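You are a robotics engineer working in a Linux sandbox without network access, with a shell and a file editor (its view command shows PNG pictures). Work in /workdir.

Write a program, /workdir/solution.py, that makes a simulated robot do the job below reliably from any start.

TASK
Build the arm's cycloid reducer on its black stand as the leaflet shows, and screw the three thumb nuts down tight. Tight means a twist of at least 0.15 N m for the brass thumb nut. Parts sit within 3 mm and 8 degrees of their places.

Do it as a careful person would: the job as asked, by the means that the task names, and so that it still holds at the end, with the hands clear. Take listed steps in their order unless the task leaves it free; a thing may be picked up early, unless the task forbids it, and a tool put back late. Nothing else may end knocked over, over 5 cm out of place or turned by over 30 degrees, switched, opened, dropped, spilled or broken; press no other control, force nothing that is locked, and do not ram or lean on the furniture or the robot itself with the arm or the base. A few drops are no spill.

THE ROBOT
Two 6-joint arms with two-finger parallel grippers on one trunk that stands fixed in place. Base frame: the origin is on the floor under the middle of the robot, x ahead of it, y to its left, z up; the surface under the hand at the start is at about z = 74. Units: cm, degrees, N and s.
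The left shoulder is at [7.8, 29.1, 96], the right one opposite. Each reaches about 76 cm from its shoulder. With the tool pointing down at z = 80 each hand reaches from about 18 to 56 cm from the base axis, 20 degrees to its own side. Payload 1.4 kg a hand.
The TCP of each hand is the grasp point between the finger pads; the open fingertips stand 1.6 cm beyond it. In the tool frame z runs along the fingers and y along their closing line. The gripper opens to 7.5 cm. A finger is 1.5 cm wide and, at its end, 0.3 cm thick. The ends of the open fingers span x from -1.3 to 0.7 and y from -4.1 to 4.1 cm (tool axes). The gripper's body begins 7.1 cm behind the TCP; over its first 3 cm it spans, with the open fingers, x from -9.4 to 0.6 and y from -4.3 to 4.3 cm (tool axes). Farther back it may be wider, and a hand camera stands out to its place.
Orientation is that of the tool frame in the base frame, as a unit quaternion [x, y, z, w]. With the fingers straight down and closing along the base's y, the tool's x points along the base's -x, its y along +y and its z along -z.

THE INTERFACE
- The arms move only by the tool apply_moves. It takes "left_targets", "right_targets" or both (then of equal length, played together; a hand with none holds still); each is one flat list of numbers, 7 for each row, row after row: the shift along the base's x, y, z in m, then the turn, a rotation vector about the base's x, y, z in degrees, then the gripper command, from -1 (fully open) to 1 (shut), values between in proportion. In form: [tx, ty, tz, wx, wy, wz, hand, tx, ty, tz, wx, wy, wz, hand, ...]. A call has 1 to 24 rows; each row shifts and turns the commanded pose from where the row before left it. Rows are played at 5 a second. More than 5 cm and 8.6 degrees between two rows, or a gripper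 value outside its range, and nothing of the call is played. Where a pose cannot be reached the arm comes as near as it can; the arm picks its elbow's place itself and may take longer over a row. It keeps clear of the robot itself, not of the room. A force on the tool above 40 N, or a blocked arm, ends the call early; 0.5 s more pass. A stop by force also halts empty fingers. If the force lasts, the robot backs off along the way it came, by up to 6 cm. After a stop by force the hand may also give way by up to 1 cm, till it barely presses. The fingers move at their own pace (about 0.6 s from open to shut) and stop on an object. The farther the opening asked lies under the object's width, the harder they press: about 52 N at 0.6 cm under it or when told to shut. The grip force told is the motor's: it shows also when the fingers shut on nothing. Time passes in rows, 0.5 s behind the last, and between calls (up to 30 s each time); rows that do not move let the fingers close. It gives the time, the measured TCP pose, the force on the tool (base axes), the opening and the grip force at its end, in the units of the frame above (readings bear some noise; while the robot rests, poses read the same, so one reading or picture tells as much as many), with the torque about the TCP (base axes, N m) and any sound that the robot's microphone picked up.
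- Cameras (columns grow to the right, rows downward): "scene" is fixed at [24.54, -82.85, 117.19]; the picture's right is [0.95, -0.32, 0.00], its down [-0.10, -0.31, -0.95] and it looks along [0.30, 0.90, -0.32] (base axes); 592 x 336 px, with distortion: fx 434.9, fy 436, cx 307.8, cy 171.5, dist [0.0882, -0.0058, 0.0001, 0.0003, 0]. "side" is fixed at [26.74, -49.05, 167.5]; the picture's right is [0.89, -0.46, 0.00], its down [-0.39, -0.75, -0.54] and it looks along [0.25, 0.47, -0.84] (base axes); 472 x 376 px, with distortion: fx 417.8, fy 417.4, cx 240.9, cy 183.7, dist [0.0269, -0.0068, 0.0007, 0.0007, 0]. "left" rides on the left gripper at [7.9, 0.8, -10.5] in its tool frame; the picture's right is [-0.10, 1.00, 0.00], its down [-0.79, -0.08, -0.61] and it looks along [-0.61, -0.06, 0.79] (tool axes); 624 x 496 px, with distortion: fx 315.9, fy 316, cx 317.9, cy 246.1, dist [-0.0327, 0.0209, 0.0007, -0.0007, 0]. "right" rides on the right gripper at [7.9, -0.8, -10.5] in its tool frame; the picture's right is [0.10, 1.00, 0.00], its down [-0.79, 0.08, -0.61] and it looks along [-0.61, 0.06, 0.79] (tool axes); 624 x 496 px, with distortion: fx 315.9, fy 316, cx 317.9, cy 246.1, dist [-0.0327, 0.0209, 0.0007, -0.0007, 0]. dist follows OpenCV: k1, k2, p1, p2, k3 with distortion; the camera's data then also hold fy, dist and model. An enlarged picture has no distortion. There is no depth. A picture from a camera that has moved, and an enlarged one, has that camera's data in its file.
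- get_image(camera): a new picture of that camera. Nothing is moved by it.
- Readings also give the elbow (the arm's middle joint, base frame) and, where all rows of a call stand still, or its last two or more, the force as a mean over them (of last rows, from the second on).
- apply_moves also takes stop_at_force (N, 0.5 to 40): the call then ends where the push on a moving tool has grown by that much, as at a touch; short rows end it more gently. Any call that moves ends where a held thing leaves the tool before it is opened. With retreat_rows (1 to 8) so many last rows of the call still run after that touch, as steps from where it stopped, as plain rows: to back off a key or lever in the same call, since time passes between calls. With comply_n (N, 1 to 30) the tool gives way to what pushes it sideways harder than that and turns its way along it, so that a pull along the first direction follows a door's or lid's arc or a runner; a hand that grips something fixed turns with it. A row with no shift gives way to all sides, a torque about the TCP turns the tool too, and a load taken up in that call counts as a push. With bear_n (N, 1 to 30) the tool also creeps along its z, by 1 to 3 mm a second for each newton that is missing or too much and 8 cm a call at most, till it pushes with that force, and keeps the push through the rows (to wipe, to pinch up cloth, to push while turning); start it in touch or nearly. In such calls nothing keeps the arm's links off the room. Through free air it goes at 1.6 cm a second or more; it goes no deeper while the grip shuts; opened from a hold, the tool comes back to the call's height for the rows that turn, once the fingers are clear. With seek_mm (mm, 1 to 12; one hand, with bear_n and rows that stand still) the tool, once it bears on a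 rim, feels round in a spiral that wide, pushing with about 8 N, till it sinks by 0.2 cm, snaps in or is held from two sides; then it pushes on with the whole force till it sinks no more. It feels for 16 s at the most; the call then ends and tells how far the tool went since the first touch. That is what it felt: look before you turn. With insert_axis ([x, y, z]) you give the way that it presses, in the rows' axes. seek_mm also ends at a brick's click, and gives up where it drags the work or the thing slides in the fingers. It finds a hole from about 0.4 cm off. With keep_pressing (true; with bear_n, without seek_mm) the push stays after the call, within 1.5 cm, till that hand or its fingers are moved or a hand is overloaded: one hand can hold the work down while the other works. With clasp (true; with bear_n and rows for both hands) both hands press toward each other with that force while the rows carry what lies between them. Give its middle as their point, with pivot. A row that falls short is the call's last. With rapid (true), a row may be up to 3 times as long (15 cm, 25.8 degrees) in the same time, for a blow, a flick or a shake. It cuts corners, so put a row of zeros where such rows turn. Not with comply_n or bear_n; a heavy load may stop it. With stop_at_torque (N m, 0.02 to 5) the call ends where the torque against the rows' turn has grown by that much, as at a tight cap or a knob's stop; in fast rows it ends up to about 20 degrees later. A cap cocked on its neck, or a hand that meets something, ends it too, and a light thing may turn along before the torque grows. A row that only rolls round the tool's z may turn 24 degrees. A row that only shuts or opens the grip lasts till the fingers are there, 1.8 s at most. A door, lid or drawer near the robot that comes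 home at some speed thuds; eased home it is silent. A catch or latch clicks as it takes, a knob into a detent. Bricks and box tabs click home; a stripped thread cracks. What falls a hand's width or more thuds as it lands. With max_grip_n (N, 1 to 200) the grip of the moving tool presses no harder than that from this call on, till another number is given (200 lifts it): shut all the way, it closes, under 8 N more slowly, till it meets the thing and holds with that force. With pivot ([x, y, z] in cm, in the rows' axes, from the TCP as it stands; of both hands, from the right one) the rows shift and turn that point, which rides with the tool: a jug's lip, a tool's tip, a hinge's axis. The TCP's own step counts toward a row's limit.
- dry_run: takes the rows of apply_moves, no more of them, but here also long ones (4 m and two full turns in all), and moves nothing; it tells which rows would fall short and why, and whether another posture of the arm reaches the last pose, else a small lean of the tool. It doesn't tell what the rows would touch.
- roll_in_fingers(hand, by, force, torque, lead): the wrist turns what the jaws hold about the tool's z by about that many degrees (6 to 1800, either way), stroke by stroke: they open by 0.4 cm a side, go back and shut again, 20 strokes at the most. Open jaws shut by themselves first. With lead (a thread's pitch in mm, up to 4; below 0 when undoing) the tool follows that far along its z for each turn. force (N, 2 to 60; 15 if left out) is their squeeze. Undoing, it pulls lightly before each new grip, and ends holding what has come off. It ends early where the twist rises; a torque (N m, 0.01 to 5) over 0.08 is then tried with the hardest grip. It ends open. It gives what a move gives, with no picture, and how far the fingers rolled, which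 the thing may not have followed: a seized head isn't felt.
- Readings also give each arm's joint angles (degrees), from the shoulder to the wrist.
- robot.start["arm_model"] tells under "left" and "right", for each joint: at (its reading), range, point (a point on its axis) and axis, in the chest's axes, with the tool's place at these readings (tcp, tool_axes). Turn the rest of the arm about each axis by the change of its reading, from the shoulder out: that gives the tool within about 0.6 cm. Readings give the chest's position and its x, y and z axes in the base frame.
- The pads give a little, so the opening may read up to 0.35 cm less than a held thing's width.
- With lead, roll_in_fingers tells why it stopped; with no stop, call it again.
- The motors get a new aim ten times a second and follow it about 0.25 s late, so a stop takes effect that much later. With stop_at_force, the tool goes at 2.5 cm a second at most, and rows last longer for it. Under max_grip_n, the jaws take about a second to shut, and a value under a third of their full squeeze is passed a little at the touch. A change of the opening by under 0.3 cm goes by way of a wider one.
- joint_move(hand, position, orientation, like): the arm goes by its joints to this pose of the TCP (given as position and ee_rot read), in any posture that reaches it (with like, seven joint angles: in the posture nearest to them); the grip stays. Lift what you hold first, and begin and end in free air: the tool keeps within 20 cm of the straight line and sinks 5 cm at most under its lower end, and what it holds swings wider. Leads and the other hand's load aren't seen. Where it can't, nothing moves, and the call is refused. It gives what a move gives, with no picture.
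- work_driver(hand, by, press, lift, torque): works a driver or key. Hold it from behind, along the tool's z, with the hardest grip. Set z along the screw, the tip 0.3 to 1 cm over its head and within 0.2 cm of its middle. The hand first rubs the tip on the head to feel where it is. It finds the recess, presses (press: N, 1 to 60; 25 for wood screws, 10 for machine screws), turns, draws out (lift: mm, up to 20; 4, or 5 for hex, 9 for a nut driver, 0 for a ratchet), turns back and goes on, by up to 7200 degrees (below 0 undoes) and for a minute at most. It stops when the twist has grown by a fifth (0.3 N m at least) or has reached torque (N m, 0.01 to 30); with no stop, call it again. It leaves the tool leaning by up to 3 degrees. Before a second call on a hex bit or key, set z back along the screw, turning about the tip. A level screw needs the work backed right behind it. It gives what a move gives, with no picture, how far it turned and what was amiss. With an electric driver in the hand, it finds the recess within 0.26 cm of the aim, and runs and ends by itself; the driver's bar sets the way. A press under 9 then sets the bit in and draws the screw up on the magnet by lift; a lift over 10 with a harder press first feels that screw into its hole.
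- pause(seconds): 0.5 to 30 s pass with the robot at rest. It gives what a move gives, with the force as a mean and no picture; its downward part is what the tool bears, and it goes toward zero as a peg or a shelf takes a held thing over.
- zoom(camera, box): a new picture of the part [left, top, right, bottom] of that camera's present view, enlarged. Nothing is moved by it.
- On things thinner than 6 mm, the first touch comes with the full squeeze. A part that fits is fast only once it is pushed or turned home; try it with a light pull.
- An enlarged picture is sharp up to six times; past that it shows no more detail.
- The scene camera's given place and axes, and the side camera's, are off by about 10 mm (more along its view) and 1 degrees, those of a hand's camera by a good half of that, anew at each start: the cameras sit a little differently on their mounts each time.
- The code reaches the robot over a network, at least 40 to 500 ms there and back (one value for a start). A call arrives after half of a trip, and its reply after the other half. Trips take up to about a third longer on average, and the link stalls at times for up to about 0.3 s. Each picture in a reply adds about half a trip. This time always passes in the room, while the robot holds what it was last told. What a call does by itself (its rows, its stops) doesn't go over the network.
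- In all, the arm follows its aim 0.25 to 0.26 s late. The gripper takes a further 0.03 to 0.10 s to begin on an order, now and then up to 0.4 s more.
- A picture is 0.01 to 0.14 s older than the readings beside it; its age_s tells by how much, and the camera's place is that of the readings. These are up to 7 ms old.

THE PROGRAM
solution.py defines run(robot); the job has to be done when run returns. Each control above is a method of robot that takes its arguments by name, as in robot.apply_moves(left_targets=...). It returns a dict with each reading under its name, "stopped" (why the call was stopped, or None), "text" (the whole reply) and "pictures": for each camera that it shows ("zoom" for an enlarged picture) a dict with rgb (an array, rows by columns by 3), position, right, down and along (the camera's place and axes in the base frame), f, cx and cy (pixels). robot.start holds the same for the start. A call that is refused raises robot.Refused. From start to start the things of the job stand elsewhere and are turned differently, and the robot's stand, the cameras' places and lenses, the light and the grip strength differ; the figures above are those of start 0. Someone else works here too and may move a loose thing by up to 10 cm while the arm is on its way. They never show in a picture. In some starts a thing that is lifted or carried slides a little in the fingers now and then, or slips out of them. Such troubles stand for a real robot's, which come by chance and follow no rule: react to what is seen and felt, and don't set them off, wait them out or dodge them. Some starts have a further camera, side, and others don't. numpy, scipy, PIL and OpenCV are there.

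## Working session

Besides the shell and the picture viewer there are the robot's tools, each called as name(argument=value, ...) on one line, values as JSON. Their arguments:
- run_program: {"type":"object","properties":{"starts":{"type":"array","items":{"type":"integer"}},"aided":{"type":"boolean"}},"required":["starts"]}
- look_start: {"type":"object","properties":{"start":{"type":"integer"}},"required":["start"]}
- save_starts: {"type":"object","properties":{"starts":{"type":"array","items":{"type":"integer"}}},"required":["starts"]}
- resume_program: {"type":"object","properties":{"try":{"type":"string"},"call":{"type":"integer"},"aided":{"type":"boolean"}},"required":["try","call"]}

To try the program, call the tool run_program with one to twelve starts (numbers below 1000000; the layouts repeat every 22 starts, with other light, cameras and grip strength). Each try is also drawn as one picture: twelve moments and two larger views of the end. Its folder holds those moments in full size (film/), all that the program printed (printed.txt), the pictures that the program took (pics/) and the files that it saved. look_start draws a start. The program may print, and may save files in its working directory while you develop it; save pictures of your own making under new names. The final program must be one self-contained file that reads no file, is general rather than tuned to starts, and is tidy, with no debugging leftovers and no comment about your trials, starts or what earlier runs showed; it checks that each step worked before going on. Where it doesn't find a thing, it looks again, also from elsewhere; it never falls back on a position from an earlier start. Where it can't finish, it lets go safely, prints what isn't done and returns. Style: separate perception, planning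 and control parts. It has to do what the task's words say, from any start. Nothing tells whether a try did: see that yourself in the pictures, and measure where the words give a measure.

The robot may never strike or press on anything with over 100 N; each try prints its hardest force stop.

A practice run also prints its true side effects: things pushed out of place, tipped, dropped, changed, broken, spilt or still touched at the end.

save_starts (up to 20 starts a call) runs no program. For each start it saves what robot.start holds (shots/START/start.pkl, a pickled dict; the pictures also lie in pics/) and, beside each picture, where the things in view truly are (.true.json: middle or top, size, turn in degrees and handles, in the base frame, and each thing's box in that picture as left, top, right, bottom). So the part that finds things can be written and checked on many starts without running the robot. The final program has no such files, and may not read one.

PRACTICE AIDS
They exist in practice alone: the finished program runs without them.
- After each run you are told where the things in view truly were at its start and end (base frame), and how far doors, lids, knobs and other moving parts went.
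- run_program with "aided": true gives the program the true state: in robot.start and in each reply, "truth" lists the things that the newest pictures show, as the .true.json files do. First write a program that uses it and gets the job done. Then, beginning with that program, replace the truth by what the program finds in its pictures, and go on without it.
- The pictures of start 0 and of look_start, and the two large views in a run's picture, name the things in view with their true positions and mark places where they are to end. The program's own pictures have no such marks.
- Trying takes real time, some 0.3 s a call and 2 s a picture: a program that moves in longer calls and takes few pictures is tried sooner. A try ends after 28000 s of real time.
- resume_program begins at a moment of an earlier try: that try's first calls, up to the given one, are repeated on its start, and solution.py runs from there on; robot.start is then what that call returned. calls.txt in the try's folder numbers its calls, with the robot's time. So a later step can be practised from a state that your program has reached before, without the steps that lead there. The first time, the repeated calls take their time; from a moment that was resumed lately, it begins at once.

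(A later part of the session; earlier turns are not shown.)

```bash
cd /workdir; cat src/25_things.py
```

```text
TABLE = 74.0
PLATE_HEIGHT = 6.0
TRAY_HEIGHT = 1.0
ECCENTRICITY = 0.2
PINS = 3.4 * toward(np.arange(8) * np.pi / 4)
STUDS = 6.2 * toward(np.arange(3) * 2 * np.pi / 3)
PIN_TOP, SHAFT_TOP, SPIGOT_TOP, STUD_TOP = 1.2, 0.98, 2.3, 4.0


def stand_shape():
    """Origin: the middle of the plate's top. The x axis points at the stud that faces an edge."""
    shape = Shape(0.15)
    for at in PINS:
        shape.ring(0.3, 1.066, at, -1, 14).ring(0.183, 1.21, at, 0, 10).ring(0.3, 0, at, 1, 10)
        shape.wall(0.3, 0.1, 0.9, at, 3).tube(0, 0.3, 0, 1.066, at).tube(0, 0.183, 0, 1.21, at)
    for at in STUDS:
        shape.wall(0.3, 2.7, 3.7, at, 6).ring(0.2, 4.01, at, 0, 10).ring(0.3, 2.72, at, 0, 12)
        shape.tube(0, 0.3, 0, 3.89, at)
    shape.ring(0.255, 2.2, outside=-1, count=14).ring(0.155, SPIGOT_TOP, count=10)
    shape.tube(0, 0.255, 0, 2.2).tube(0, 0.155, 0, SPIGOT_TOP)
    for outward in toward(np.arange(4) * np.pi / 2):
        along = np.cross(EZ, outward)
        corner, middle = 6.6 * (outward + along), 7.786 * outward - 0.135 * EZ
        shape.ring(0.449, 0.016, corner, -1, 20).ring(0.197, 0.016, corner, 1, 12)
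        shape.line(middle - 7 * along, middle + 7 * along, outward, 25)
    return shape.block(box_corners([-7.7, -7.7, -0.8], [7.7, 7.7, -0.1]))


def shaft_shape():
    """The motor's shaft; its flat faces -x."""
    arc = toward(np.linspace(-2.2, 2.2, 24))
    shape = Shape(0.03).curve(0.39 * arc + SHAFT_TOP * EZ, np.cross(EZ, arc), -arc)
    shape.line([-0.27, -0.28, SHAFT_TOP], [-0.27, 0.28, SHAFT_TOP], EX, 24)
    return shape.tube(0, 0.255, 0, 2.25)


def sleeve(radius, bore, height, chamfer, countersink):
    shape = Shape(max(0.08, radius / 12))
    shape.tube(bore, radius, chamfer, height - max(chamfer, countersink))
    shape.tube(bore + countersink, radius - chamfer, 0, height).wall(radius, 0.15, height - 0.15, count=10)
    shape.ring(radius, height - chamfer).ring(radius - chamfer, height).ring(radius, chamfer)
    return shape.ring(bore + countersink, height).ring(bore, height - countersink)


def bearing_shape(radius, bore, height, seal):
    shape = sleeve(radius, bore, height, 0.082, 0.094)
    return shape.ring(seal[0], height + 0.006, outside=-1).ring(seal[1], height + 0.006, outside=1)


def cam_shapes():
    core = Shape(0.08).ring(0.85, 1).ring(0.85, 0).wall(0.85, 0.1, 0.9).tube(0, 0.85, 0, 0.9).tube(0.7, 0.85, 0, 1)
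    hole, flat = (-ECCENTRICITY, 0), -ECCENTRICITY - 0.283
    marks = Shape(0.07).ring(0.48, 1, hole).ring(0.417, 0.937, hole)
    return core, marks.line([flat, -0.27, 0.96], [flat, 0.27, 0.96], count=14)


def disc_shape():
    angles = (np.arange(140) + 0.5) * 2 * np.pi / 140
    outward = unit(3.4 * toward(angles) + 8 * ECCENTRICITY * toward(8 * angles))
    outline = 3.4 * toward(angles) + ECCENTRICITY * toward(8 * angles) - 0.63 * outward
    shape = Shape(0.14).curve(outline + EZ, np.cross(EZ, outward)).curve(outline, np.cross(EZ, outward))
    shape.ring(1.323, 0.95).ring(1.374, 1).tube(1.323, 2.56, 0, 0.93)
    for lobe in toward(np.arange(7) * 2 * np.pi / 7):
        shape.ring(0.437, 0.95, 2.004 * lobe).ring(0.489, 1, 2.004 * lobe).tube(0, 0.85, 0, 0.93, 2.11 * lobe)
    return shape


def flange_shapes():
    core = Shape(0.14).ring(2.4, 0.735).ring(2.4, 1.135).ring(1.252, 4.177).ring(1.129, 4.3)
    core.ring(0.394, 4.3, outside=1, count=40).wall(1.252, 2.6, 4.0)
    core.tube(0, 2.4, 0.735, 1.135).tube(0, 1.252, 1.1, 4.177).tube(0, 1.129, 1.1, 4.3)
    marks = Shape()
    for at in 2.0 * toward(np.arange(7) * 2 * np.pi / 7):
        marks.wall(0.2, 0.08, 0.65, at, 6).ring(0.2, 0.06, at).tube(0, 0.2, 0.06, 0.735, at)
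    return core, marks


def cover_shapes():
    core = Shape(0.17).ring(2.6, 0.8).ring(2.6, 2.05).ring(1.37, 2.05).wall(2.6, 0.9, 2.0).tube(1.37, 2.6, 0.8, 2.05)
    marks, corners = Shape(0.2), []
    for stud, following in zip(STUDS, np.roll(STUDS, -1, 0)):
        arc, outward = toward(heading(stud) + np.linspace(-1, 1, 9) * np.pi / 3), 1.09 * unit(stud + following)
        for level in (0 * EZ, 0.8 * EZ):
            marks.line(stud + outward + level, following + outward + level)
            marks.curve(stud + 1.09 * arc + level, np.cross(EZ, arc))
            corners.extend(stud + 1.09 * arc[::2] + level)
        marks.ring(0.47, 0.8, stud)
        for share in (0.2, 0.55, 0.8, 1):
            marks.tube(0, 4.15 - 3.1 * share, 0, 0.8, share * stud)
    return core, marks.block(corners)


def nut_shape():
    shape = Shape(0.09).ring(1.065, 1.28).ring(1.1, 0.335).wall(1.1, 0.43, 1.13).ring(0.69, 0)
    shape.ring(0.385, 1.28, count=30).ring(0.306, 1.2, count=30)
    return shape.tube(0.306, 1.1, 0.335, 1.2).tube(0.385, 1.065, 0.335, 1.28).tube(0.306, 0.69, 0, 0.335)


class Kind:
    """A sort of part. Its frame lies in the middle of its underside.

    shapes: the round core, and the marks that tell how it is turned. fold: the order of its symmetry,
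    0 if it is round. grip: the width between the fingers and the height of their tips. face: the
    colour of its top, and the radii between which that colour lies.
    """

    def __init__(self, name, count, radius, height, shapes, fold, grip, face):
        self.name, self.count, self.radius, self.height, self.fold = name, count, radius, height, fold
        self.width, self.grip_height = grip
        self.colour, *self.face = face
        core, marks = shapes if isinstance(shapes, tuple) else (shapes, None)
        self.core = core
        self.shape = Shape().add(core).add(marks or Shape())
        self.marks = marks and marks.add(core, edges=False)
        self.size = np.hypot(2 * radius, height)


CAM = Kind("eccentric cam", 1, 0.85, 1.0, cam_shapes(), 1, (1.7, 0.2), ("warm", 0.5, 0.85))
SMALL_BEARING = Kind("small red bearing", 1, 1.3, 1.0, bearing_shape(1.3, 0.867, 1.004, (1.027, 1.167)),
                     0, (2.6, 0.2), ("warm", 1.027, 1.167))
DISC = Kind("lobed disc", 1, 2.97, 1.0, disc_shape(), 7, (5.75, 0.2), ("warm", 1.33, 2.6))
ROLLER = Kind("bronze roller", 8, 0.6, 1.8, sleeve(0.6, 0.318, 1.805, 0.112, 0.07),
              0, (1.2, 0.65), ("warm", 0.33, 0.6))
FLANGE = Kind("output flange", 1, 2.4, 4.3, flange_shapes(), 7, (2.5, 2.2), ("white", 0.394, 1.2))
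LARGE_BEARING = Kind("large black bearing", 1, 2.1, 1.1, bearing_shape(2.1, 1.271, 1.107, (1.576, 1.847)),
                     0, (4.2, 0.25), ("dark", 1.576, 1.847))
SPACER = Kind("white spacer", 3, 0.8, 1.9, sleeve(0.8, 0.327, 1.905, 0.054, 0.087),
              0, (1.6, 0.5), ("white", 0.33, 0.8))
COVER = Kind("cover", 1, 7.3, 2.1, cover_shapes(), 3, (5.2, 1.0), ("blue", 1.37, 2.6))
NUT = Kind("brass thumb nut", 3, 1.1, 1.28, nut_shape(), 0, (2.2, 0.3), ("warm", 0.33, 1.065))
KINDS = (CAM, SMALL_BEARING, DISC, ROLLER, FLANGE, LARGE_BEARING, SPACER, COVER, NUT)

FINGERTIP = np.array([[0.65, 0, 1.6], [-0.63, 0, 1.6]])
FINGER_SECTIONS = np.array([[1.6, -0.63, 0.3], [-1.15, -3.0, 0.78], [-5.0, -7.2, 2.36]])  # z, back x, thickness
LENS = 315.9, np.array([317.9, 246.1]), np.array([624, 496])


def finger_shape(gap):
    """Both fingers in the tool's frame."""
    shape = Shape()
    corners = np.array([[0.65, 0.011, 1.6], [-0.627, 0, 1.59], [-2.632, 0.029, -0.8], [-4.234, 0.176, -2.4],
                        [0.596, 0.18, 1.502], [0.547, 0.27, 1.6], [0.538, 0.759, -1.147], [0.524, 2.356, -5.0]])
    sections = [box_corners([back, 0, z], [0.68, thickness, z]) for z, back, thickness in FINGER_SECTIONS]
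    for side in (1, -1):
        def placed(points):
            return (points + EY * gap / 2) * [1, side, 1]

        front, back, waist, root, tip, *outer = placed(corners)
        shape.line(front, back, -side * EY, 12).line(back, waist, -side * EY, 20).line(waist, root, -side * EY, 12)
        shape.line(tip - 0.06 * EY, tip + 0.06 * EY, EZ, 6)
        shape.line(*outer[:2], side * EY, 24).line(*outer[1:], side * EY, 30)
        shape.block(placed(np.vstack(sections[:2]))).block(placed(np.vstack(sections[1:])))
    return shape.block(box_corners([-9.4, -5.5, -12], [0.6, 5.5, -5]))


def hand_points(gap, mount):
    """Points on the hand's skin in the tool's frame, and the berth that each of them needs."""
    points = []
    for z in (1.6, 1.2, 0.7, 0.1, -0.5, -1.15, -2.0, -3.0, -4.0, -5.0):
        back, thickness = (np.interp(-z, -FINGER_SECTIONS[:, 0], FINGER_SECTIONS[:, k]) for k in (1, 2))
        across = np.linspace(back, 0.68, 3 if z > 1 else 5)
        section = [(x, thickness) for x in across] + [(back, 0), (0.68, 0)]
        points += [(x, side * (gap / 2 + y), z, 0.15 + 0.05 * (1.6 - z)) for x, y in section for side in (1, -1)]
    body = itertools.product((-9.4, -4.4, 0.6), np.linspace(-5, 5, 5), (-5.5, -10))
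    wrist = [[-4.4, 0, z] + 3.5 * outward for z in (-14, -19) for outward in toward(np.arange(6) * np.pi / 3)]
    camera = carry(mount, list(itertools.product((-1.2, 1.2), (-1.2, 0, 1.2), (-2.7, -1.5, -0.3))))
    stalk = np.linspace(camera.mean(0), [0, 0, -12], 6)
    points += [(*point, 0.6) for point in (*body, *wrist, *camera, *stalk)]
    return np.array(points)[:, :3], np.array(points)[:, 3]
```

```bash
cd /workdir; cat src/30_vision.py src/34_calibration.py
```

```text
# ======================================================================================
# Perception
# ======================================================================================

class View:
    """An undistorted picture with its camera's lens and pose."""

    def __init__(self, picture, camera):
        self.rgb = np.ascontiguousarray(picture["rgb"], np.uint8)
        self.focus = float(picture["f"])
        self.centre = np.array([picture["cx"], picture["cy"]], float)
        self.size = np.array(self.rgb.shape[1::-1])
        self.camera = camera
        self.smooth = cv2.GaussianBlur(self.rgb.astype(np.float32), (0, 0), 0.6)
        self._grain = {}

    @property
    def eye(self):
        return self.camera[:3, 3]

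    def pixels(self, local):
        """Pixels of points given in the camera's frame."""
        return local[..., :2] / np.maximum(local[..., 2:], 1e-3) * self.focus + self.centre

    def project(self, points):
        return self.pixels(carry(inverse(self.camera), points))

    def shows(self, pixels, border=3):
        return ((pixels >= border) & (pixels < self.size - 1 - border)).all(-1)

    def rays(self, pixels):
        flat = (np.asarray(pixels, float) - self.centre) / self.focus
        return np.concatenate([flat, np.ones_like(flat[..., :1])], -1) @ self.camera[:3, :3].T

    def on_level(self, pixels, height):
        rays = self.rays(pixels)
        return self.eye + rays * (height - self.eye[2]) / np.minimum(rays[..., 2:], -1e-3)

    def colours(self, pixels):
        grid = np.asarray(pixels, np.float32)
        rows = grid.reshape(len(grid), -1, 2)
        found = cv2.remap(self.smooth, rows, None, cv2.INTER_LINEAR, borderMode=cv2.BORDER_REPLICATE)
        return found.reshape(grid.shape[:-1] + (3,))

    def grain(self, shrink):
        """The edge directions in a shrunk copy of the picture."""
        if shrink not in self._grain:
            width, height = self.size // shrink
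            whole = self.smooth[:height * shrink, :width * shrink]
            self._grain[shrink] = edge_directions(cv2.resize(whole, (width, height), interpolation=cv2.INTER_AREA))
        return self._grain[shrink]


def edge_directions(colours):
    """Edge directions as double-angle vectors of length up to one."""
    gx, gy = cv2.Scharr(colours, -1, 1, 0) / 32, cv2.Scharr(colours, -1, 0, 1) / 32
    xx, yy, xy = (cv2.transform(a * b, np.ones((1, 3))) for a, b in ((gx, gx), (gy, gy), (gx, gy)))
    total = xx + yy + 7.0 ** 2
    return cv2.GaussianBlur(np.dstack([(xx - yy) / total, 2 * xy / total]), (0, 0), 0.6)


class Outline:
    """The edges of a shape at a pose that a view should show, given what stands in the way."""

    def __init__(self, view, shape, frame, others=(), border=3):
        points, tangents, bright = shape.edges(carry(inverse(frame), view.eye))
        self.relative = inverse(view.camera) @ frame
        pixels = view.pixels(carry(self.relative, points))
        index = np.nonzero(view.shows(pixels, border))[0]
        index = index[~shape.hides(points[index], carry(inverse(frame), view.eye), -0.012)]
        for other, where in others:
            back = inverse(where)
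            index = index[~other.hides(carry(back @ frame, points[index]), carry(back, view.eye), 0.04)]
        self.index, self.points, self.pixels = index, points[index], pixels[index]
        along = unit(view.pixels(carry(self.relative, self.points + 0.01 * tangents[index])) - self.pixels)
        self.normals = along[:, ::-1] * [1, -1]
        brighter = view.pixels(carry(self.relative, self.points + 0.01 * bright[index])) - self.pixels
        self.signs = np.sign((brighter * self.normals).sum(1).round(6))

    def crossings(self, view, reach, keep=5):
        """Offsets along each normal at which the picture has an edge, and a weight for each."""
        offsets = np.arange(-reach - 1.5, reach + 1.75, 0.5)
        grid = self.pixels[:, None] + offsets[:, None] * self.normals[:, None]
        along = (self.normals[:, ::-1] * [1, -1])[:, None]
        profile = sum(view.colours(grid + side * along) for side in (-1, 0, 1)) / 3
        slope = profile[:, 2:] - profile[:, :-2]
        slope = (slope[:, :-2] + 2 * slope[:, 1:-1] + slope[:, 2:]) / 4
        strength = length(slope) * (slope.sum(2) * self.signs[:, None] >= 0)
        before, here, after = strength[:, :-2], strength[:, 1:-1], strength[:, 2:]
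        peaks = np.where((here > before) & (here >= after) & (here > 2.5), here, 0)
        places = offsets[3:-3] + 0.25 * (after - before) / np.maximum(2 * here - before - after, 1e-6)
        best = np.argsort(-peaks, 1)[:, :keep]
        peaks, places = np.take_along_axis(peaks, best, 1), np.take_along_axis(places, best, 1)
        return np.where(peaks > 0, places, 0), peaks ** 2 / (peaks ** 2 + 9.0 ** 2)


class Fit:
    """A thing's pose as found in a picture. support is the share of its edges that were seen."""

    def __init__(self, frame, support=0.0, count=0, spread=None):
        self.frame, self.support, self.count = frame, support, count
        self.spread = np.eye(6) if spread is None else spread


def leeway(shift, tilt, yaw):
    """Covariance of a pose in its own axes, from standard deviations."""
    deviations = np.r_[np.broadcast_to(shift, 3), np.broadcast_to(tilt, 2), yaw]
    return np.diag(np.maximum(deviations, 1e-5) ** 2)


def search(view, shape, frames, radius, others=(), shrink=2, keep=1):
    """Slides the outline of each pose over the picture; gives the best (score, pose) pairs."""
    reach = int(radius / shrink) + 1
    grain = cv2.copyMakeBorder(view.grain(shrink), *[reach + 1] * 4, cv2.BORDER_CONSTANT, value=0)
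    found = []
    for frame in frames:
        outline = Outline(view, shape, frame, others)
        if len(outline.points) < 12:
            continue
        cells = np.round((outline.pixels + 0.5) / shrink - 0.5).astype(int)
        low, high = cells.min(0), cells.max(0) + 1
        template = np.zeros((high[1] - low[1], high[0] - low[0], 2), np.float32)
        x, y = outline.normals.T
        np.add.at(template, (cells[:, 1] - low[1], cells[:, 0] - low[0]), np.c_[x * x - y * y, 2 * x * y])
        window = grain[low[1] + 1:high[1] + 2 * reach + 1, low[0] + 1:high[0] + 2 * reach + 1]
        _, score, _, at = cv2.minMaxLoc(cv2.matchTemplate(window, template, cv2.TM_CCORR))
        depth = carry(outline.relative, outline.points.mean(0))[2]
        shift = view.camera[:3, :2] @ (np.array(at) - reach) * shrink * depth / view.focus
        found.append((score / len(cells), shifted(frame, shift)))
    return sorted(found, key=lambda pair: -pair[0])[:keep]


def refine(view, shape, frame, spread, others=(), expected=None, reaches=(6, 3)):
    """Fits a pose to the picture's edges. spread is its covariance about the expected pose."""
    expected = frame if expected is None else expected
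    prior = np.linalg.inv(spread)
    for reach in reaches:
        outline = Outline(view, shape, frame, others)
        if len(outline.points) < 12:
            return Fit(frame)
        offsets, strengths = outline.crossings(view, reach)
        rows = np.arange(len(offsets))
        for width in np.geomspace(reach / 2, max(reach / 6, 0.55), 5):
            relative = inverse(view.camera) @ frame
            local = carry(relative, outline.points)
            misses = offsets - ((view.pixels(local) - outline.pixels) * outline.normals).sum(1)[:, None]
            weights = strengths * np.exp(-0.5 * (misses / width) ** 2)
            chosen = weights.argmax(1)
            weight, miss = weights[rows, chosen], misses[rows, chosen]
            pull = np.c_[outline.normals, -(outline.normals * local[:, :2]).sum(1) / local[:, 2]]
            pull = (pull * view.focus / local[:, 2:]) @ relative[:3, :3]
            jacobian = np.c_[pull, np.cross(outline.points, pull)]
            information = jacobian.T @ (weight[:, None] * jacobian) + prior
            step = np.linalg.solve(information, jacobian.T @ (weight * miss) - prior @ difference(expected, frame))
            frame = nudged(frame, step)
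    support = (strengths * np.exp(-0.5 * (misses / 0.7) ** 2)).max(1).mean()
    return Fit(frame, support, len(rows), np.linalg.inv(information))


def at_depths(view, frame, offsets):
    """Copies of a pose moved along the line of sight."""
    sight = unit(frame[:3, 3] - view.eye)
    return [shifted(frame, sight * offset) for offset in offsets]


def locate(view, shape, frames, radius, spread, others=(), shrink=2, keep=2):
    """The best fit near any of the given poses; radius is how far off they may be, in pixels."""
    fits = [refine(view, shape, frame, spread, others, reaches=(3 * shrink, 3))
            for _, frame in search(view, shape, frames, radius, others, shrink, keep)]
    return max(fits, key=lambda fit: fit.support, default=Fit(frames[0]))


def best_turns(view, marks, frame, period, others=(), keep=2):
    """Copies of a pose turned about its axis so that the marks fall on edges, the best first."""
    step, scores = 2 * DEG, []
    frames = [frame @ upright((0, 0, 0), yaw) for yaw in np.arange(-period / 2, period / 2, step)]
    width = max(1.0, 0.5 * step * length(marks.points[:, :2]).max() * view.focus / length(frame[:3, 3] - view.eye))
    for turned in frames:
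        outline = Outline(view, marks, turned, others)
        offsets, strengths = outline.crossings(view, np.ceil(2 * width)) if len(outline.points) else np.zeros((2, 1, 1))
        scores.append((strengths * np.exp(-0.5 * (offsets / width) ** 2)).max(1).sum() / (len(offsets) + 3))
    scores = np.array(scores)
    peaks = (scores >= np.roll(scores, 1)) & (scores >= np.roll(scores, -1))
    return [frames[index] for index in np.argsort(-scores * peaks)[:keep]]


class ArmModel:
    """Where an arm's fingers and camera truly are at given motor angles.

    errors: an offset for each joint, its give under load, and a last small step of the tool.
    """

    SPREAD = np.r_[[3 * DEG] * 6, DEG * np.array([0, 0.1, 0.15, 0.8, 0.8, 0.8]), [0.15] * 3, [0.6 * DEG] * 3]

    def __init__(self, hand):
        self.kinematics = Kinematics(hand)
        self.mount = self.kinematics.mount
        self.errors = np.zeros(len(self.SPREAD))

    def tool(self, joints):
        bent = joints + self.errors[:6] + self.errors[6:12] * self.kinematics.load(joints)
        return nudged(self.kinematics.forward(bent), self.errors[12:])

    def camera(self, joints):
        return self.tool(joints) @ self.mount

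    def jacobian(self, joints, point):
        return self.kinematics.jacobian(joints + self.errors[:6], point)

    def rough_joints(self, tools):
        """Motor angles for one pose or an array of them, leaving out the give under load."""
        return self.kinematics.solve(tools @ inverse(nudged(np.eye(4), self.errors[12:]))) - self.errors[:6]

    def joints(self, tool):
        rough = self.rough_joints(tool)
        return rough - self.errors[6:12] * self.kinematics.load(np.nan_to_num(rough))

    def room(self, tools):
        return self.kinematics.room(self.rough_joints(tools))

    def fit_mount(self, picture, gap):
        """Finds from the fingers in its picture how the camera sits on the hand."""
        view = View(picture, self.kinematics.mount)
        guesses = at_depths(view, np.eye(4), np.arange(-2.5, 2.6, 0.25))
        fit = locate(view, finger_shape(gap), guesses, 70, leeway(0.6, 0.01, 0.01), keep=3)
        if fit.support > 0.6:
            self.mount = inverse(fit.frame) @ view.camera
        note("mount", fit.support, difference(self.kinematics.mount, self.mount))  #dev
        return fit.support > 0.6


def calibrate(sightings, stand):
    """Fits the arms' errors to sightings (model, motor angles, stand seen from the camera).

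    Gives the stand's pose that goes with them.
    """
    models = list(dict.fromkeys(model for model, _, _ in sightings))

    def apply(values):
        for model, errors in zip(models, np.split(values[4:], len(models))):
            model.errors = errors * ArmModel.SPREAD
        place = np.r_[stand[:2, 3] + 5 * values[:2], TABLE + PLATE_HEIGHT + 0.02 * values[2]]
        return upright(place, heading(stand[:, 0]) + 0.3 * values[3])

    def misfit(values):
        frame = apply(values)
        misses = np.array([difference(frame, model.camera(joints) @ seen) for model, joints, seen in sightings])
        misses /= [0.1, 0.1, 0.06, 0.003, 0.003, 0.003]
        return np.r_[(misses / (1 + (misses / 4) ** 2) ** 0.25).ravel(), values]

    result = least_squares(misfit, np.zeros(4 + len(models) * len(ArmModel.SPREAD)), max_nfev=25, ftol=1e-3)
    note("calibration", len(sightings), result.fun[:6 * len(sightings)].reshape(-1, 6).std(0), [apply(result.x)[:3, 3]] + [m.errors / np.r_[[DEG] * 12, 1, 1, 1, [DEG] * 3] for m in models])  #dev
    return apply(result.x)
```

```bash
cd /workdir; cat src/36_detect.py
```

```text
class Part:
    """One part, with its pose in the base frame as it was last seen."""

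    def __init__(self, kind, frame, support=0.0):
        self.kind, self.frame, self.support = kind, frame, support

    @property
    def centre(self):
        return carry(self.frame, EZ * self.kind.height / 2)

    @property
    def lying(self):
        return abs(self.frame[2, 2]) < 0.5

    @property
    def foot(self):
        """The point under its centre at the height of its lowest point."""
        cosine = min(abs(self.frame[2, 2]), 1)
        aslant = self.kind.radius * np.sqrt(1 - cosine ** 2) if cosine < 0.995 else 0
        return self.centre - EZ * (cosine * self.kind.height / 2 + aslant)

    @property
    def yaw(self):
        return heading(self.frame[:, 2 if self.lying else 0])


class Chart:
    """A level grid of square cells; its pictures have x along the columns and y along the rows."""

    def __init__(self, low, high, cell):
        self.low, self.cell = np.array(low[:2], float), cell
        self.places = np.stack(np.meshgrid(*(np.arange(a, b, cell) for a, b in zip(self.low, high))), -1)

    def cells(self, points):
        cells = np.round((np.asarray(points)[..., :2] - self.low) / self.cell).astype(int)
        return tuple(cells[..., axis].clip(0, self.places.shape[1 - axis] - 1) for axis in (1, 0))

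    def pixels(self, view, height):
        points = np.dstack([self.places, np.full(self.places.shape[:2], height)])
        return view.project(points).astype(np.float32)

    def annulus(self, inner, outer):
        reach = int(outer / self.cell) + 1
        radii = np.hypot(*np.mgrid[-reach:reach + 1, -reach:reach + 1]) * self.cell
        return ((radii >= inner) & (radii <= outer)).astype(np.uint8)

    def share(self, mask, inner, outer):
        """For each cell, the share of a ring around it that the mask fills."""
        kernel = self.annulus(inner, outer).astype(np.float32)
        return cv2.filter2D(mask.astype(np.float32), -1, kernel / kernel.sum(), borderType=cv2.BORDER_CONSTANT)


def colour_masks(colours, valid):
    """Sorts pixels by their colour next to that of the table, which is the greenest large surface."""
    red, green, blue = np.log(cv2.GaussianBlur(colours, (0, 0), 0.7) + 8).transpose(2, 0, 1)
    greenness = 2 * green - red - blue - 2 * np.maximum(red - blue, 0)
    low, high = np.percentile(greenness[valid], [70, 92])
    table = valid & (greenness >= low) & (greenness <= high)
    red, blue, light = (tone - np.median(tone[table]) for tone in (red - green, blue - green, green))
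    neutral = (red > 0.075) & (red - blue < 0.32) & (blue < 0.2)
    masks = {"table": (red < 0.075) & (red > -0.2) & (np.abs(blue) < 0.09) & (light > -0.9),
             "warm": red - blue > 0.32, "blue": blue > 0.12,
             "white": neutral & (light > -0.15), "dark": (red > 0.04) & (red - blue < 0.32) & (light < -0.15)}
    return {name: mask & valid for name, mask in masks.items()}


def peaks(score, floor, apart, most):
    """Rows and columns of the highest peaks of a score."""
    score, found = score.astype(np.float32), []
    while len(found) < most and score.max() > floor:
        row, column = np.unravel_index(score.argmax(), score.shape)
        found.append((row, column))
        cv2.circle(score, (int(column), int(row)), int(apart), 0, -1)
    return found


def dark_squares(view, hand):
    """Places that may be the stand: dark patches of its size with the table around them."""
    chart, level = Chart((15, -75), (90, 75), 0.5), TABLE + PLATE_HEIGHT
    pixels, (fingers, tool) = chart.pixels(view, level), hand
    points = carry(inverse(tool), np.dstack([chart.places, np.full(pixels.shape[:2], level)]).reshape(-1, 3))
    hidden = fingers.hides(points, carry(inverse(tool), view.eye), 0.2).reshape(pixels.shape[:2])
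    masks = colour_masks(view.colours(pixels), view.shows(pixels) & ~hidden)
    score = chart.share(masks["dark"], 0, 8.5) * np.sqrt(chart.share(masks["table"], 12, 16).clip(0))
    score -= chart.share(masks["dark"], 11.5, 14)
    return [(score[cell], np.r_[chart.places[cell], level]) for cell in peaks(score, 0.15, 24, 2)]


def recognise_stand(view, shape, place, others):
    """The stand's pose in a view that has it near the given place, however it is turned."""
    sight = unit(place - view.eye)
    frames = [guess for yaw in np.arange(0, 90, 3) * DEG for nod in np.array([-4, 0, 4]) * DEG
              for guess in at_depths(view, pose(turn(unit(np.cross(sight, EZ)) * nod) @ turn(EZ * yaw), place),
                                     (-3, -1.5, 0, 1.5, 3))]
    spread = leeway(1.5, 0.1, 0.1)
    square = locate(view, shape, frames, 130, spread, others, shrink=3, keep=5).frame
    fits = [refine(view, shape, square @ upright((0, 0, 0), yaw), spread, others) for yaw in np.arange(4) * np.pi / 2]
    note("stand", [f.support for f in fits])  #dev
    return max(fits, key=lambda fit: fit.support)


def fit_part(view, kind, frame, slack, others=(), tilt=1 * DEG, depth=None):
    """Fits a part that lies within slack of the pose, however it is turned about its axis."""
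    distance = length(frame[:3, 3] - view.eye)
    scale = view.focus / distance
    shrink = int(np.clip(round(scale / 35), 1, 3))
    depth = slack if depth is None else depth
    steps = int(depth * scale * min(kind.radius, 3) / distance / shrink + 0.5)
    offsets = np.linspace(-depth, depth, 2 * steps + 1) if steps else [0]
    yaws = np.arange(-4, 5) * 2 * np.pi / 9 / kind.fold if kind.fold and not kind.marks else [0]
    frames = [guess for yaw in yaws for guess in at_depths(view, frame @ upright((0, 0, 0), yaw), offsets)]
    spread = leeway(max(depth, 0.2), tilt, 5 * DEG if kind.fold else 0)
    fit = locate(view, kind.core, frames, slack * scale, spread, others, shrink, keep=3)
    if kind.marks and fit.support > 0.25:
        turned = [refine(view, kind.shape, guess, spread, others)
                  for guess in best_turns(view, kind.marks, fit.frame, 2 * np.pi / kind.fold, others)]
        fit.frame = max(turned, key=lambda other: other.support).frame
    return fit


class Patch:
    """What a view shows of a level surface, rectified."""

    def __init__(self, view, centre, reach=20):
        self.view, self.level = view, centre[2]
        self.chart = Chart(centre - reach, centre + reach, 0.07)
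        pixels = self.chart.pixels(view, self.level)
        self.valid = view.shows(pixels)
        colours = view.colours(pixels)
        self.masks = colour_masks(colours, self.valid)
        self.grain = edge_directions(colours) * self.valid[..., None]

    def circles(self, radius):
        """For each cell, how well edges form a circle around it."""
        reach = int(radius / self.chart.cell) + 2
        y, x = np.mgrid[-reach:reach + 1, -reach:reach + 1].astype(np.float32)
        ring = np.clip(1 - np.abs(np.hypot(x, y) - radius / self.chart.cell), 0, 1)
        ring /= ring.sum() * np.maximum(x * x + y * y, 1)
        return sum(cv2.filter2D(self.grain[..., index], -1, ring * pattern)
                   for index, pattern in enumerate((x * x - y * y, 2 * x * y)))

    def standing(self, kind, height):
        """Poses at which a part of this kind may stand on something that high."""
        eye = self.view.eye
        growth = (eye[2] - self.level) / (eye[2] - height - kind.height)
        inner, outer = np.array(kind.face) * growth
        rims = {CAM: [outer], DISC: [inner]}.get(kind, [inner, outer])
        colour = self.chart.share(self.masks[kind.colour], inner, outer)
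        score = np.mean([self.circles(rim) for rim in rims], 0) * np.clip(colour / 0.6, 0, 1)
        return [upright(np.r_[eye[:2] + (self.chart.places[cell] - eye[:2]) / growth, height])
                for cell in peaks(score, 0.17, outer / self.chart.cell, kind.count + 2)]

    def blobs(self, colour):
        """Middle and heading of each blob of that colour that is as large as a small part."""
        mask = cv2.morphologyEx(self.masks[colour].astype(np.uint8), cv2.MORPH_CLOSE, self.chart.annulus(0, 0.3))
        for contour in cv2.findContours(mask, cv2.RETR_EXTERNAL, cv2.CHAIN_APPROX_SIMPLE)[0]:
            if 0.6 < cv2.contourArea(contour) * self.chart.cell ** 2 < 8:
                middle = cv2.minAreaRect(contour)[0]
                yield np.r_[self.chart.low + np.array(middle) * self.chart.cell, self.level]

    def parts(self, others=()):
        """The parts that stand or lie in view."""
        view, found = self.view, []
        for kind in KINDS:
            for height in [self.level] + [self.level + TRAY_HEIGHT] * (kind in (ROLLER, SPACER, NUT)):
                for frame in self.standing(kind, height):
                    fit = fit_part(view, kind, frame, 0.2, others, depth=0.3)
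                    found.append(Part(kind, fit.frame, fit.support))
        found = distinct(part for part in found if part.support > 0.4)
        for kind in (ROLLER, SPACER):
            for middle in self.blobs(kind.colour):
                centre = view.on_level(view.project(middle), self.level + kind.radius)
                if all(length(part.centre - centre) > part.kind.radius + 0.4 or part.support < 0.55 for part in found):
                    fit = fit_lying(view, kind, centre, 0.5, others)
                    found.append(Part(kind, fit.frame, fit.support))
        return distinct(part for part in found if part.support > 0.4 and wholly_shown(view, part))


def fit_lying(view, kind, centre, slack, others=(), headings=np.arange(0, 180, 7.5) * DEG):
    """Fits a part that lies on its side."""
    frames = [upright(centre, yaw) @ pose(turn(EY * np.pi / 2), -EX * kind.height / 2) for yaw in headings]
    scale = view.focus / length(centre - view.eye)
    shrink = int(np.clip(round(scale / 35), 1, 3))
    guesses = [guess for frame in frames for guess in at_depths(view, frame, np.linspace(-0.7, 0.7, 3) * slack)]
    return locate(view, kind.core, guesses, slack * scale, leeway(slack, (6 * DEG, DEG), 0), others, shrink, keep=3)


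def wholly_shown(view, part):
    rim = min(part.kind.radius, 2.6) * toward(np.arange(8) * np.pi / 4)
    return view.shows(view.project(carry(part.frame, np.vstack([rim, rim + EZ * part.kind.height])))).all()


def distinct(parts):
    """Of parts that would take the same room, keeps the best supported."""
    kept = []
    for part in sorted(parts, key=lambda part: -part.support - 0.08 * min(part.kind.radius, 2.6)):
        if all(length((part.centre - other.centre)[:2]) > 0.8 * (part.kind.width + other.kind.width) / 2
               for other in kept):
            kept.append(part)
    return kept


class Scene:
    """All that is known of the table: the stand, the parts on and around it, and where it is bare."""

    def __init__(self):
        self.stand = None
        self.fitted = []
        self.loose = []
        self.chart = Chart((-20, -90), (110, 90), 0.4)
        self.bare, self.covered = np.zeros((2,) + self.chart.places.shape[:2], bool)

    def assembly(self):
        """The stand's shape with the parts that are on it; their poses are in the stand's frame."""
        shape = stand_shape()
        for part in self.fitted:
            shape.add(part.kind.core, part.frame)
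        return shape

    def take_in(self, patch, parts):
        """Notes the parts in a patch of the table, and where something else covers it."""
        explained = np.zeros(patch.valid.shape, np.uint8)
        outlines = [carry(self.stand, box_corners((-9, -9, -PLATE_HEIGHT), (9, 9, 1)))]
        for part in parts:
            rim = (part.kind.radius + 0.5) * toward(np.arange(12) * np.pi / 6)
            outlines.append(carry(part.frame, np.vstack([rim, rim + EZ * part.kind.height])))
        for points in outlines:
            shadow = patch.view.on_level(patch.view.project(points), TABLE)[:, :2]
            hull = cv2.convexHull(((shadow - patch.chart.low) / patch.chart.cell).astype(np.int32))
            cv2.fillConvexPoly(explained, hull, 1)
        cells = patch.chart.cells(self.chart.places)
        inside = (length(patch.chart.places[cells] - self.chart.places) < 0.1) & patch.valid[cells]
        self.bare |= inside & (patch.chart.share(patch.masks["table"], 0, 0.3)[cells] > 0.8)
        self.covered |= inside & ~patch.masks["table"][cells] & (explained[cells] == 0)
        self.loose = distinct(self.loose + parts)
```

```bash
cd /workdir; cat devlib.py util.py tune.py parts_data.py; cat solution.py; ls runs v shots/0 shots/0/pics
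```

```text
import numpy as np, time, os, pickle
from scipy.spatial.transform import Rotation as Rot
DOWN=np.diag([-1.,1,-1])
def ori(yaw,tilt=0,roll=0):
    return Rot.from_euler('z',yaw,degrees=True).as_matrix()@Rot.from_euler('y',-tilt,degrees=True).as_matrix()@DOWN@Rot.from_euler('z',roll,degrees=True).as_matrix()
class Rec:
    """records every call"""
    def __init__(s,robot):
        s._r=robot; s.start=robot.start; s.Refused=robot.Refused; s._f=open('log.pkl','wb'); s.n=0
        s._log('start',{},robot.start,0)
    def _log(s,name,kw,r,dt):
        r=dict(r); r['pictures']={c:{k:v for k,v in p.items() if k!='rgb'} for c,p in r.get('pictures',{}).items()}
        pickle.dump((name,kw,r,dt),s._f); s._f.flush()
    def __getattr__(s,name):
        f=getattr(s._r,name)
        def g(**kw):
            t=time.time(); r=f(**kw); s.n+=1; s._log(name,kw,r,time.time()-t); return r
        return g
class Drv:
    def __init__(s,robot):
        s.robot=robot; s.r=robot.start
        s.p={h:np.array(s.r[h+'_position']) for h in ('left','right')}
        s.R={h:Rot.from_quat(s.r[h+'_ee_rot']).as_matrix() for h in ('left','right')}
        s.g={'left':-1,'right':-1}
    def go(s,T,hold=0,n=None,**kw):
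        dw={h:(np.array(p)-s.p[h],Rot.from_matrix(R@s.R[h].T).as_rotvec(degrees=True)) for h,(p,R) in T.items()}
        n=n or max(int(max(np.linalg.norm(d)/4,np.linalg.norm(w)/8))+1 for d,w in dw.values())
        a={h+'_targets':[float(x) for x in [*(d/n/100),*(w/n),s.g[h]]*n+[0,0,0,0,0,0,s.g[h]]*hold] for h,(d,w) in dw.items()}
        s.r=s.robot.apply_moves(**a,**kw)
        for h,(p,R) in T.items(): s.p[h]=np.array(p,float); s.R[h]=R
        return s.r
    def err(s,h):
        return np.round(np.array(s.r[h+'_position'])-s.p[h],2), np.round(Rot.from_matrix(Rot.from_quat(s.r[h+'_ee_rot']).as_matrix()@s.R[h].T).as_rotvec(degrees=True),1)
    def zoom(s,c,cx,cy,k):
        return s.robot.zoom(camera=c,box=[cx-312/k,cy-248/k,cx+312/k,cy+248/k])
import pickle, json, glob, numpy as np, cv2
def load(s): return pickle.load(open(f'shots/{s}/start.pkl','rb'))
def truth(s):
    out={}
    for f in glob.glob(f'shots/{s}/pics/*.true.json'):
        for t in json.load(open(f))['things']:
            out[(t['name'],tuple(t.get('centre',t.get('top',[]))))]=t
    return list(out.values())
def save(name,rgb,scale=1):
    if scale!=1: rgb=cv2.resize(rgb,None,fx=scale,fy=scale,interpolation=cv2.INTER_CUBIC)
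    cv2.imwrite('/workdir/v/'+name+'.png',rgb[...,::-1] if rgb.ndim==3 else rgb)
def grid(ims,n):
    h=max(i.shape[0] for i in ims); w=max(i.shape[1] for i in ims)
    r=(len(ims)+n-1)//n
    o=np.zeros((r*h,n*w,3),np.uint8)
    for k,i in enumerate(ims):
        if i.ndim==2: i=np.dstack([i]*3)
        o[k//n*h:k//n*h+i.shape[0],k%n*w:k%n*w+i.shape[1]]=i
    return o
def proj(p,X):
    X=np.asarray(X,float)-np.asarray(p['position'])
    x=X@np.asarray(p['right']);y=X@np.asarray(p['down']);z=X@np.asarray(p['along'])
    x=x/z;y=y/z
    if p.get('dist') is not None:
        k1,k2,p1,p2,k3=p['dist'];r=x*x+y*y;s=1+k1*r+k2*r*r+k3*r**3
        x,y=x*s+2*p1*x*y+p2*(r+2*x*x),y*s+p1*(r+2*y*y)+2*p2*x*y
    return np.stack([x*p['f']+p['cx'],y*p.get('fy',p['f'])+p['cy']],-1)
def top(p,z,x0,x1,y0,y1,res):
    xs=np.arange(x1,x0,-res);ys=np.arange(y1,y0,-res)
    X=np.stack([*np.meshgrid(xs,ys,indexing='ij'),np.full((len(xs),len(ys)),z)],-1)
    uv=proj(p,X).astype(np.float32)
    return cv2.remap(p['rgb'],uv[...,0],uv[...,1],cv2.INTER_LINEAR)
def loadrun(run,rgb=True):
    import os
    if not os.path.isdir(run): run=sorted(glob.glob(f'/workdir/runs/{run}*'))[0]
    L=[]
    with open(run+'/log.pkl','rb') as f:
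        while True:
            try: L.append(pickle.load(f))
            except EOFError: break
    fs=sorted(glob.glob(run+'/pics/*.png'),key=lambda f:int(os.path.basename(f).split('_')[0]))
    n0=len(L[0][2]['pictures']); first=fs[:n0]; fs=fs[n0:]
    for c,p in L[0][2]['pictures'].items(): p['file']=[f for f in first if f.endswith(c+'.png')][0]
    k=0
    for name,kw,r,dt in L[1:]:
        for c,p in r['pictures'].items():
            p['file']=fs[k] if k<len(fs) else None; k+=1
    if rgb:
        for name,kw,r,dt in L:
            for c,p in r['pictures'].items():
                if p['file']: p['rgb']=cv2.imread(p['file'])[...,::-1].copy()
    return L
import os; os.environ['OPENBLAS_NUM_THREADS']='1'
from util import *
from lib import *
np.set_printoptions(precision=3,suppress=True,linewidth=170)
def campose(p):
    u,_,v=np.linalg.svd(np.c_[p['right'],p['down'],p['along']]); return pose(u@v,p['position'])
def mkview(p): return View(p,campose(p))
def draw(view,items,others=(),crop=None,scale=1):
    im=cv2.resize(view.rgb,None,fx=scale,fy=scale,interpolation=cv2.INTER_CUBIC); P=[]
    for shape,frame in items:
        o=Outline(view,shape,frame,others)
        if not len(o.points): continue
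        off,w=o.crossings(view,3); s=(w*np.exp(-.5*(off/.7)**2)).max(1)
        for p,k in zip(o.pixels,s):
            q=np.round((p+.5)*scale-.5).astype(int); im[q[1]:q[1]+2,q[0]:q[0]+2]=(0,255,0) if k>.4 else (255,0,0)
        P.append(o.pixels)
    if crop and P:
        P=np.vstack(P)*scale; c=(P.min(0)+P.max(0))/2; h=max((P.max(0)-P.min(0)).max()*.6,20)
        im=cv2.warpAffine(im,np.array([[-crop/2/h,0,crop/2+c[0]*crop/2/h],[0,-crop/2/h,crop/2+c[1]*crop/2/h]]),(crop,crop))
    return im
def tune(make,params,sig,data,spread,reaches=(4,3,2,2),groups=None,exp=None):
    """data: list of [view, frame, arg]; make(params,arg)->Shape with a fixed number of samples"""
    params=np.array(params,float); p0=params.copy(); n=len(params); sig=np.maximum(np.broadcast_to(sig,n),1e-6)
    groups=groups or list(range(len(data))); G=max(groups)+1
    exp=exp or [d[1].copy() for d in data]
    for reach in reaches:
        H=np.zeros((n+6*G,)*2); b=np.zeros(n+6*G); H[:n,:n]=np.diag(1/sig**2); b[:n]=-(params-p0)/sig**2
        cache={}; sup=[]; seen=set()
        for d,g,e in zip(data,groups,exp):
            view,frame,arg=d
            if arg not in cache: cache[arg]=[make(params,arg)]+[make(params+1e-4*k,arg) for k in np.eye(n)]
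            sh=cache[arg]; o=Outline(view,sh[0],frame); off,w=o.crossings(view,reach+1)
            w=w*np.exp(-.5*(off/(reach/3))**2); c=w.argmax(1); r=np.arange(len(c)); w=w[r,c]; m=off[r,c]; sup.append(w.mean())
            local=carry(o.relative,o.points)
            pull=np.c_[o.normals,-(o.normals*local[:,:2]).sum(1)/local[:,2]]; pull=(pull*view.focus/local[:,2:])@o.relative[:3,:3]
            eye=carry(inverse(frame),view.eye)
            Jp=np.array([((s.edges(eye)[0][o.index]-o.points)*pull).sum(1)/1e-4 for s in sh[1:]]).T
            J=np.c_[Jp,pull,np.cross(o.points,pull)]; ix=np.r_[:n,n+6*g:n+6*g+6]
            H[np.ix_(ix,ix)]+=J.T@(w[:,None]*J); b[ix]+=J.T@(w*m)
            if g not in seen:
                seen.add(g); pr=np.linalg.inv(spread(d) if callable(spread) else spread); H[np.ix_(ix[n:],ix[n:])]+=pr; b[ix[n:]]-=pr@difference(e,frame)
        x=np.linalg.solve(H,b); params+=x[:n]
        for d,g in zip(data,groups): d[1]=nudged(d[1],x[n+6*g:n+6*g+6])
    print('support',np.mean(sup).round(3),np.min(sup).round(3)); print('params',params); print('sd    ',np.sqrt(np.diag(np.linalg.inv(H))[:n]))
    return params
K={h:Kinematics(h) for h in HANDS}
def tcp(r,h): return pose(Rotation.from_quat(r[h+'_ee_rot']).as_matrix(),r[h+'_position'])
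def jac(k,q):
    P,A,T=k.chain(q); return np.r_[np.cross(A,T[:3,3]-P).T,A.T],T
def joints(r,h):
    k=K[h]; q=k.from_reading(r[h+'_joint angles']); J,T=jac(k,q); M=tcp(r,h)
    e=np.r_[M[:3,3]-T[:3,3],turn_vector(M[:3,:3]@T[:3,:3].T)]; w=np.r_[[1/.005]*3,[1/.001]*3]
    return q+np.linalg.lstsq(np.r_[J*w[:,None],np.eye(6)/.0005],np.r_[e*w,np.zeros(6)],rcond=None)[0]
def track(L,h):
    C=tcp(L[0][2],h); out=[]
    for n,kw,r,dt in L[1:]:
        if h+'_position' not in r: continue
        for row in np.reshape(kw.get(h+'_targets',[]),(-1,7)): C=pose(turn(row[3:6]*DEG)@C[:3,:3],C[:3,3]+row[:3]*100)
        q=joints(r,h); J,_=jac(K[h],q)
        out.append((K[h].solve(C),q,J.T@np.r_[np.array(r.get(h+'_mean force',r[h+'_force']))/100,r[h+'_ft_torque']]))
    return [np.array(a) for a in zip(*out)]
def plot(series,w=420,hh=300,lines=True,title=''):
    im=np.full((hh,w,3),255,np.uint8); X=np.concatenate([s[0] for s in series]);Y=np.concatenate([s[1] for s in series])
    x0,x1,y0,y1=np.nanmin(X),np.nanmax(X),np.nanmin(Y),np.nanmax(Y)
    for (x,y),c in zip(series,[(200,0,0),(0,0,220),(0,150,0),(200,120,0),(150,0,150),(0,150,150)]*5):
        p=np.c_[10+(np.array(x)-x0)/(x1-x0+1e-9)*(w-20),hh-10-(np.array(y)-y0)/(y1-y0+1e-9)*(hh-30)]; p=p[np.isfinite(p).all(1)].astype(np.int32)
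        if lines: cv2.polylines(im,[p],False,c,1)
        for a in p: cv2.circle(im,tuple(map(int,a)),2,c,-1)
    cv2.putText(im,f'{title} x {x0:.2f}..{x1:.2f} y {y0:.2f}..{y1:.2f}',(5,14),0,.45,(0,0,0),1); im[0]=im[:,0]=0
    return im
from tune import *
def pics():
    D={}
    for s in (22,44,66):
        L=loadrun('011_start%d'%s); N=pickle.load(open('runs/011_start%d/names.pkl'%s,'rb'))
        for n,p in zip(N,[r['pictures']['zoom'] for n,k,r,d in L if n=='zoom']): D.setdefault(n[0],[]).append((s,n[1],n[2],p))
    return D
OFF={'left':np.array([-.9,-1.1,1.2,-2.5,2.4,.2])*DEG,'right':np.array([-.6,-.4,-.9,-1.3,.7,-.9])*DEG}
def torque(k,q):
    P,A,T=k.chain(q)
    ms=[((P[1]+P[2])/2,1.4,2),((P[2]+P[3])/2,1.0,3),(P[4],0.8,4),(carry(T,[-4.4,0,-10]),0.8,6)]
    t=np.zeros(6)
    for c,m,n in ms: t[:n]+=(np.cross(c-P[:n],-EZ*m*9.81/100)*A[:n]).sum(1)
    return t
def calview(p,h):
    k=K[h]; q=k.solve(campose(p)@inverse(k.mount))
    return View(p,k.forward(q+OFF[h]+np.array([0,.04,.07,.47,-.5,0])*DEG*torque(k,q))@k.mount)
def allpics():
    D=pics(); L=loadrun('007_start0')
    M={'roller':([32,-17.4,74.9],()),'spacer':([51.5,-29.3,74.9],(35,40)),'nut':([57.8,-14,74.6],(48,54)),'disc':([55.3,38.6,74.5],(46,52)),'black':([46.6,27.7,74.5],(33,38)),'flange':([35.5,20.1,76.3],(60,)),'red':([26.5,-.8,74.5],(69,))}
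    for n,kw,r,dt in L:
        if n=='zoom':
            p=r['pictures']['zoom']; i=int(p['file'].split('/')[-1][:3])
            for name,(X,ids) in M.items():
                if i in ids: D[name].append((0,kw['camera'],X,p))
    return D
import sys,os; sys.path.insert(0,'/workdir')
from tune import *
from devlib import *
W=np.array([.3,.9,.62,.55,.45,.45])*DEG
OFF={'left':np.array([-.9,-1.1,1.2,-2.5,2.4,.2])*DEG,'right':np.array([-.6,-.4,-.9,-1.3,.7,-.9])*DEG}
def torque(k,q):
    P,A,T=k.chain(q)
    ms=[((P[1]+P[2])/2,1.4,2),((P[2]+P[3])/2,1.0,3),(P[4],0.8,4),(carry(T,[-4.4,0,-10]),0.8,6)]
    t=np.zeros(6)
    for c,m,n in ms: t[:n]+=(np.cross(c-P[:n],-EZ*m*9.81/100)*A[:n]).sum(1)
    return t
def off(h,q): return OFF[h]+np.array([0,.04,.07,.47,-.5,0])*DEG*torque(K[h],q)
def run(robot):
    robot=Rec(robot); D=Drv(robot); s=int(os.getcwd().split('start')[-1]); rng=np.random.default_rng(s)
    if s==0: D.go({'left':([47,8,87],ori(-28,22)),'right':([52,-25,92],ori(10,25))},hold=1)
    else: D.go({'left':([36,38,97],ori(0,10)),'right':([36,-38,97],ori(0,10))})
    C={h:pose(D.R[h],D.p[h]) for h in HANDS}; r=D.r; T0=dict(C)
    def play(P):
        a={}
        for h,path in P.items():
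            rows=[]
            for q in path:
                T=K[h].forward(q); d=((T[:3,3]-C[h][:3,3])/100).round(4); w=(turn_vector(T[:3,:3]@C[h][:3,:3].T)/DEG).round(2)
                rows+=[*d,*w,-1]; C[h]=pose(turn(w*DEG)@C[h][:3,:3],C[h][:3,3]+100*d)
            a[h+'_targets']=[float(x) for x in rows]
        return robot.apply_moves(**a)
    if s==0:
        c={h:joints(r,h) for h in HANDS}; m=np.array([0,0,0,1,1,0]); sh=np.eye(6)[1]
        for v in range(4):
          for i in range(20 if v<3 else 14):
            P={}; Q={}
            for h in HANDS:
                q=Q[h]=c[h]+m*rng.uniform(-.5,.5,6)*DEG
                A=[np.linspace(2,.8,5),np.linspace(1.9,.7,9),np.linspace(1.6,.6,7),np.linspace(1.9,.7,7)][v]
                P[h]=[q+m*W*a*(-1)**k for k,a in enumerate(A)]+[q]
            r=play(P); D.zoom('left',318,190,1.6)
            if v==3:
                r=play({h:[Q[h]+sh*a*DEG for a in (.6,.9,1.2,1.5)] for h in HANDS}); D.zoom('left',318,190,1.6)
                r=play({h:[Q[h]+sh*a*DEG for a in (.3,-.4,-.8,-1.1,-1.1)] for h in HANDS})
        for i in range(8): r2=robot.apply_moves(right_targets=[0,.00004,0,0,0,.04,-1]*24,left_targets=[0,0,.0004,0,0,0.014,-1]*24)
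        for h in HANDS: print(tcp(r2,h)[:3,3]-tcp(r,h)[:3,3],turn_vector(tcp(r2,h)@inverse(tcp(r,h)))/DEG)
        return
    def go(h,T):
        q=K[h].solve(T)
        if K[h].room(q)<.05: print('skip',T[:3,3]); return False
        q=q-off(h,q); q0=K[h].solve(C[h]); d=difference(C[h],T); n=int(max(length(d[:3])/3,length(d[3:])/DEG/6))+2
        play({h:[q0+(q-q0)*min(1,(k+1)/n) for k in range(n+1)]}); return True
    def shot(h,X,size,name):
        k=K[h]; q=k.solve(C[h]); cam=k.forward(q+off(h,q))@k.mount; l=carry(inverse(cam),X); u=l[:2]/l[2]*316+[318,246]
        D.zoom(h,*u,min(6,496/316*l[2]/size)); names.append((name,h,X))
    names=[]
    J={22:('left',[('cam',[41.4,19,74.5],1.7,-50),('black',[46.6,27.7,74.5],4.2,-15),('disc',[55.3,38.6,74.5],5.8,0),('flange',[35.5,20.1,76.3],6,-20),('red',[26.5,-.8,74.5],2.6,-40)]),
       44:('right',[('roller',[32,-17.4,74.9],2,20),('spacer',[51.5,-29.3,74.9],2.2,0),('nut',[57.8,-14,74.6],3,10),('red',[26.5,-.8,74.5],2.6,40),('tray',[42,-19,75],16,20)]),
       66:('left',[('cover',[72.4,19.7,75],13,-10),('cam',[41.4,19,74.5],1.7,-80),('shaft',[49.1,6,81.5],3,-30),('shaft',[49.1,6,81.5],3,-75),('stand',[49.1,6,80],22,-30)])}
    h,jobs=J[s]; D.zoom(h,312,270,1.6); names.append(('fingers',h,None))
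    for name,X,size,yaw in jobs:
        X=np.array(X); first=True; lastT=None
        for tilt in (-10,8,22,34,42):
            R=hand_axes(yaw*DEG,tilt*DEG); rel=np.array([1.5,0,4.5])+np.array([-.4,0,.9])*max(0,size-2.5+(3 if name=='shaft' else 0))*.8
            if name=='cover': rel=np.array([-3,0,17-tilt/4])
            T=pose(R,X-R@rel)
            if K[h].room(K[h].solve(T))<.05: continue
            up=pose(hand_axes(yaw*DEG,max(tilt,5)*DEG+.15),[*(T[:2,3]-2*toward(yaw*DEG)[:2]),max(89,T[2,3])])
            if first: go(h,up); first=False
            go(h,T); shot(h,X,size+2.2,name); lastT=up
        if lastT is not None: go(h,lastT)
    pickle.dump(names,open('names.pkl','wb'))
runs:
003_start0
004_start0
005_start0
005_start22
006_start0
006_start110
006_start22
006_start44
006_start66
006_start88
007_start0
008_start0
008_start1
008_start2
009_start0
010_start0
011_start0
011_start22
011_start44
011_start66

shots/0:
pics
start.pkl

shots/0/pics:
000_left.json
000_left.png
000_left.true.json
000_right.json
000_right.png
000_right.true.json
000_scene.json
000_scene.png
000_scene.true.json
000_side.json
000_side.png
000_side.true.json

v:
fit8.pkl
scenes0.png
scenes1.png
z0.png
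z1.png
```

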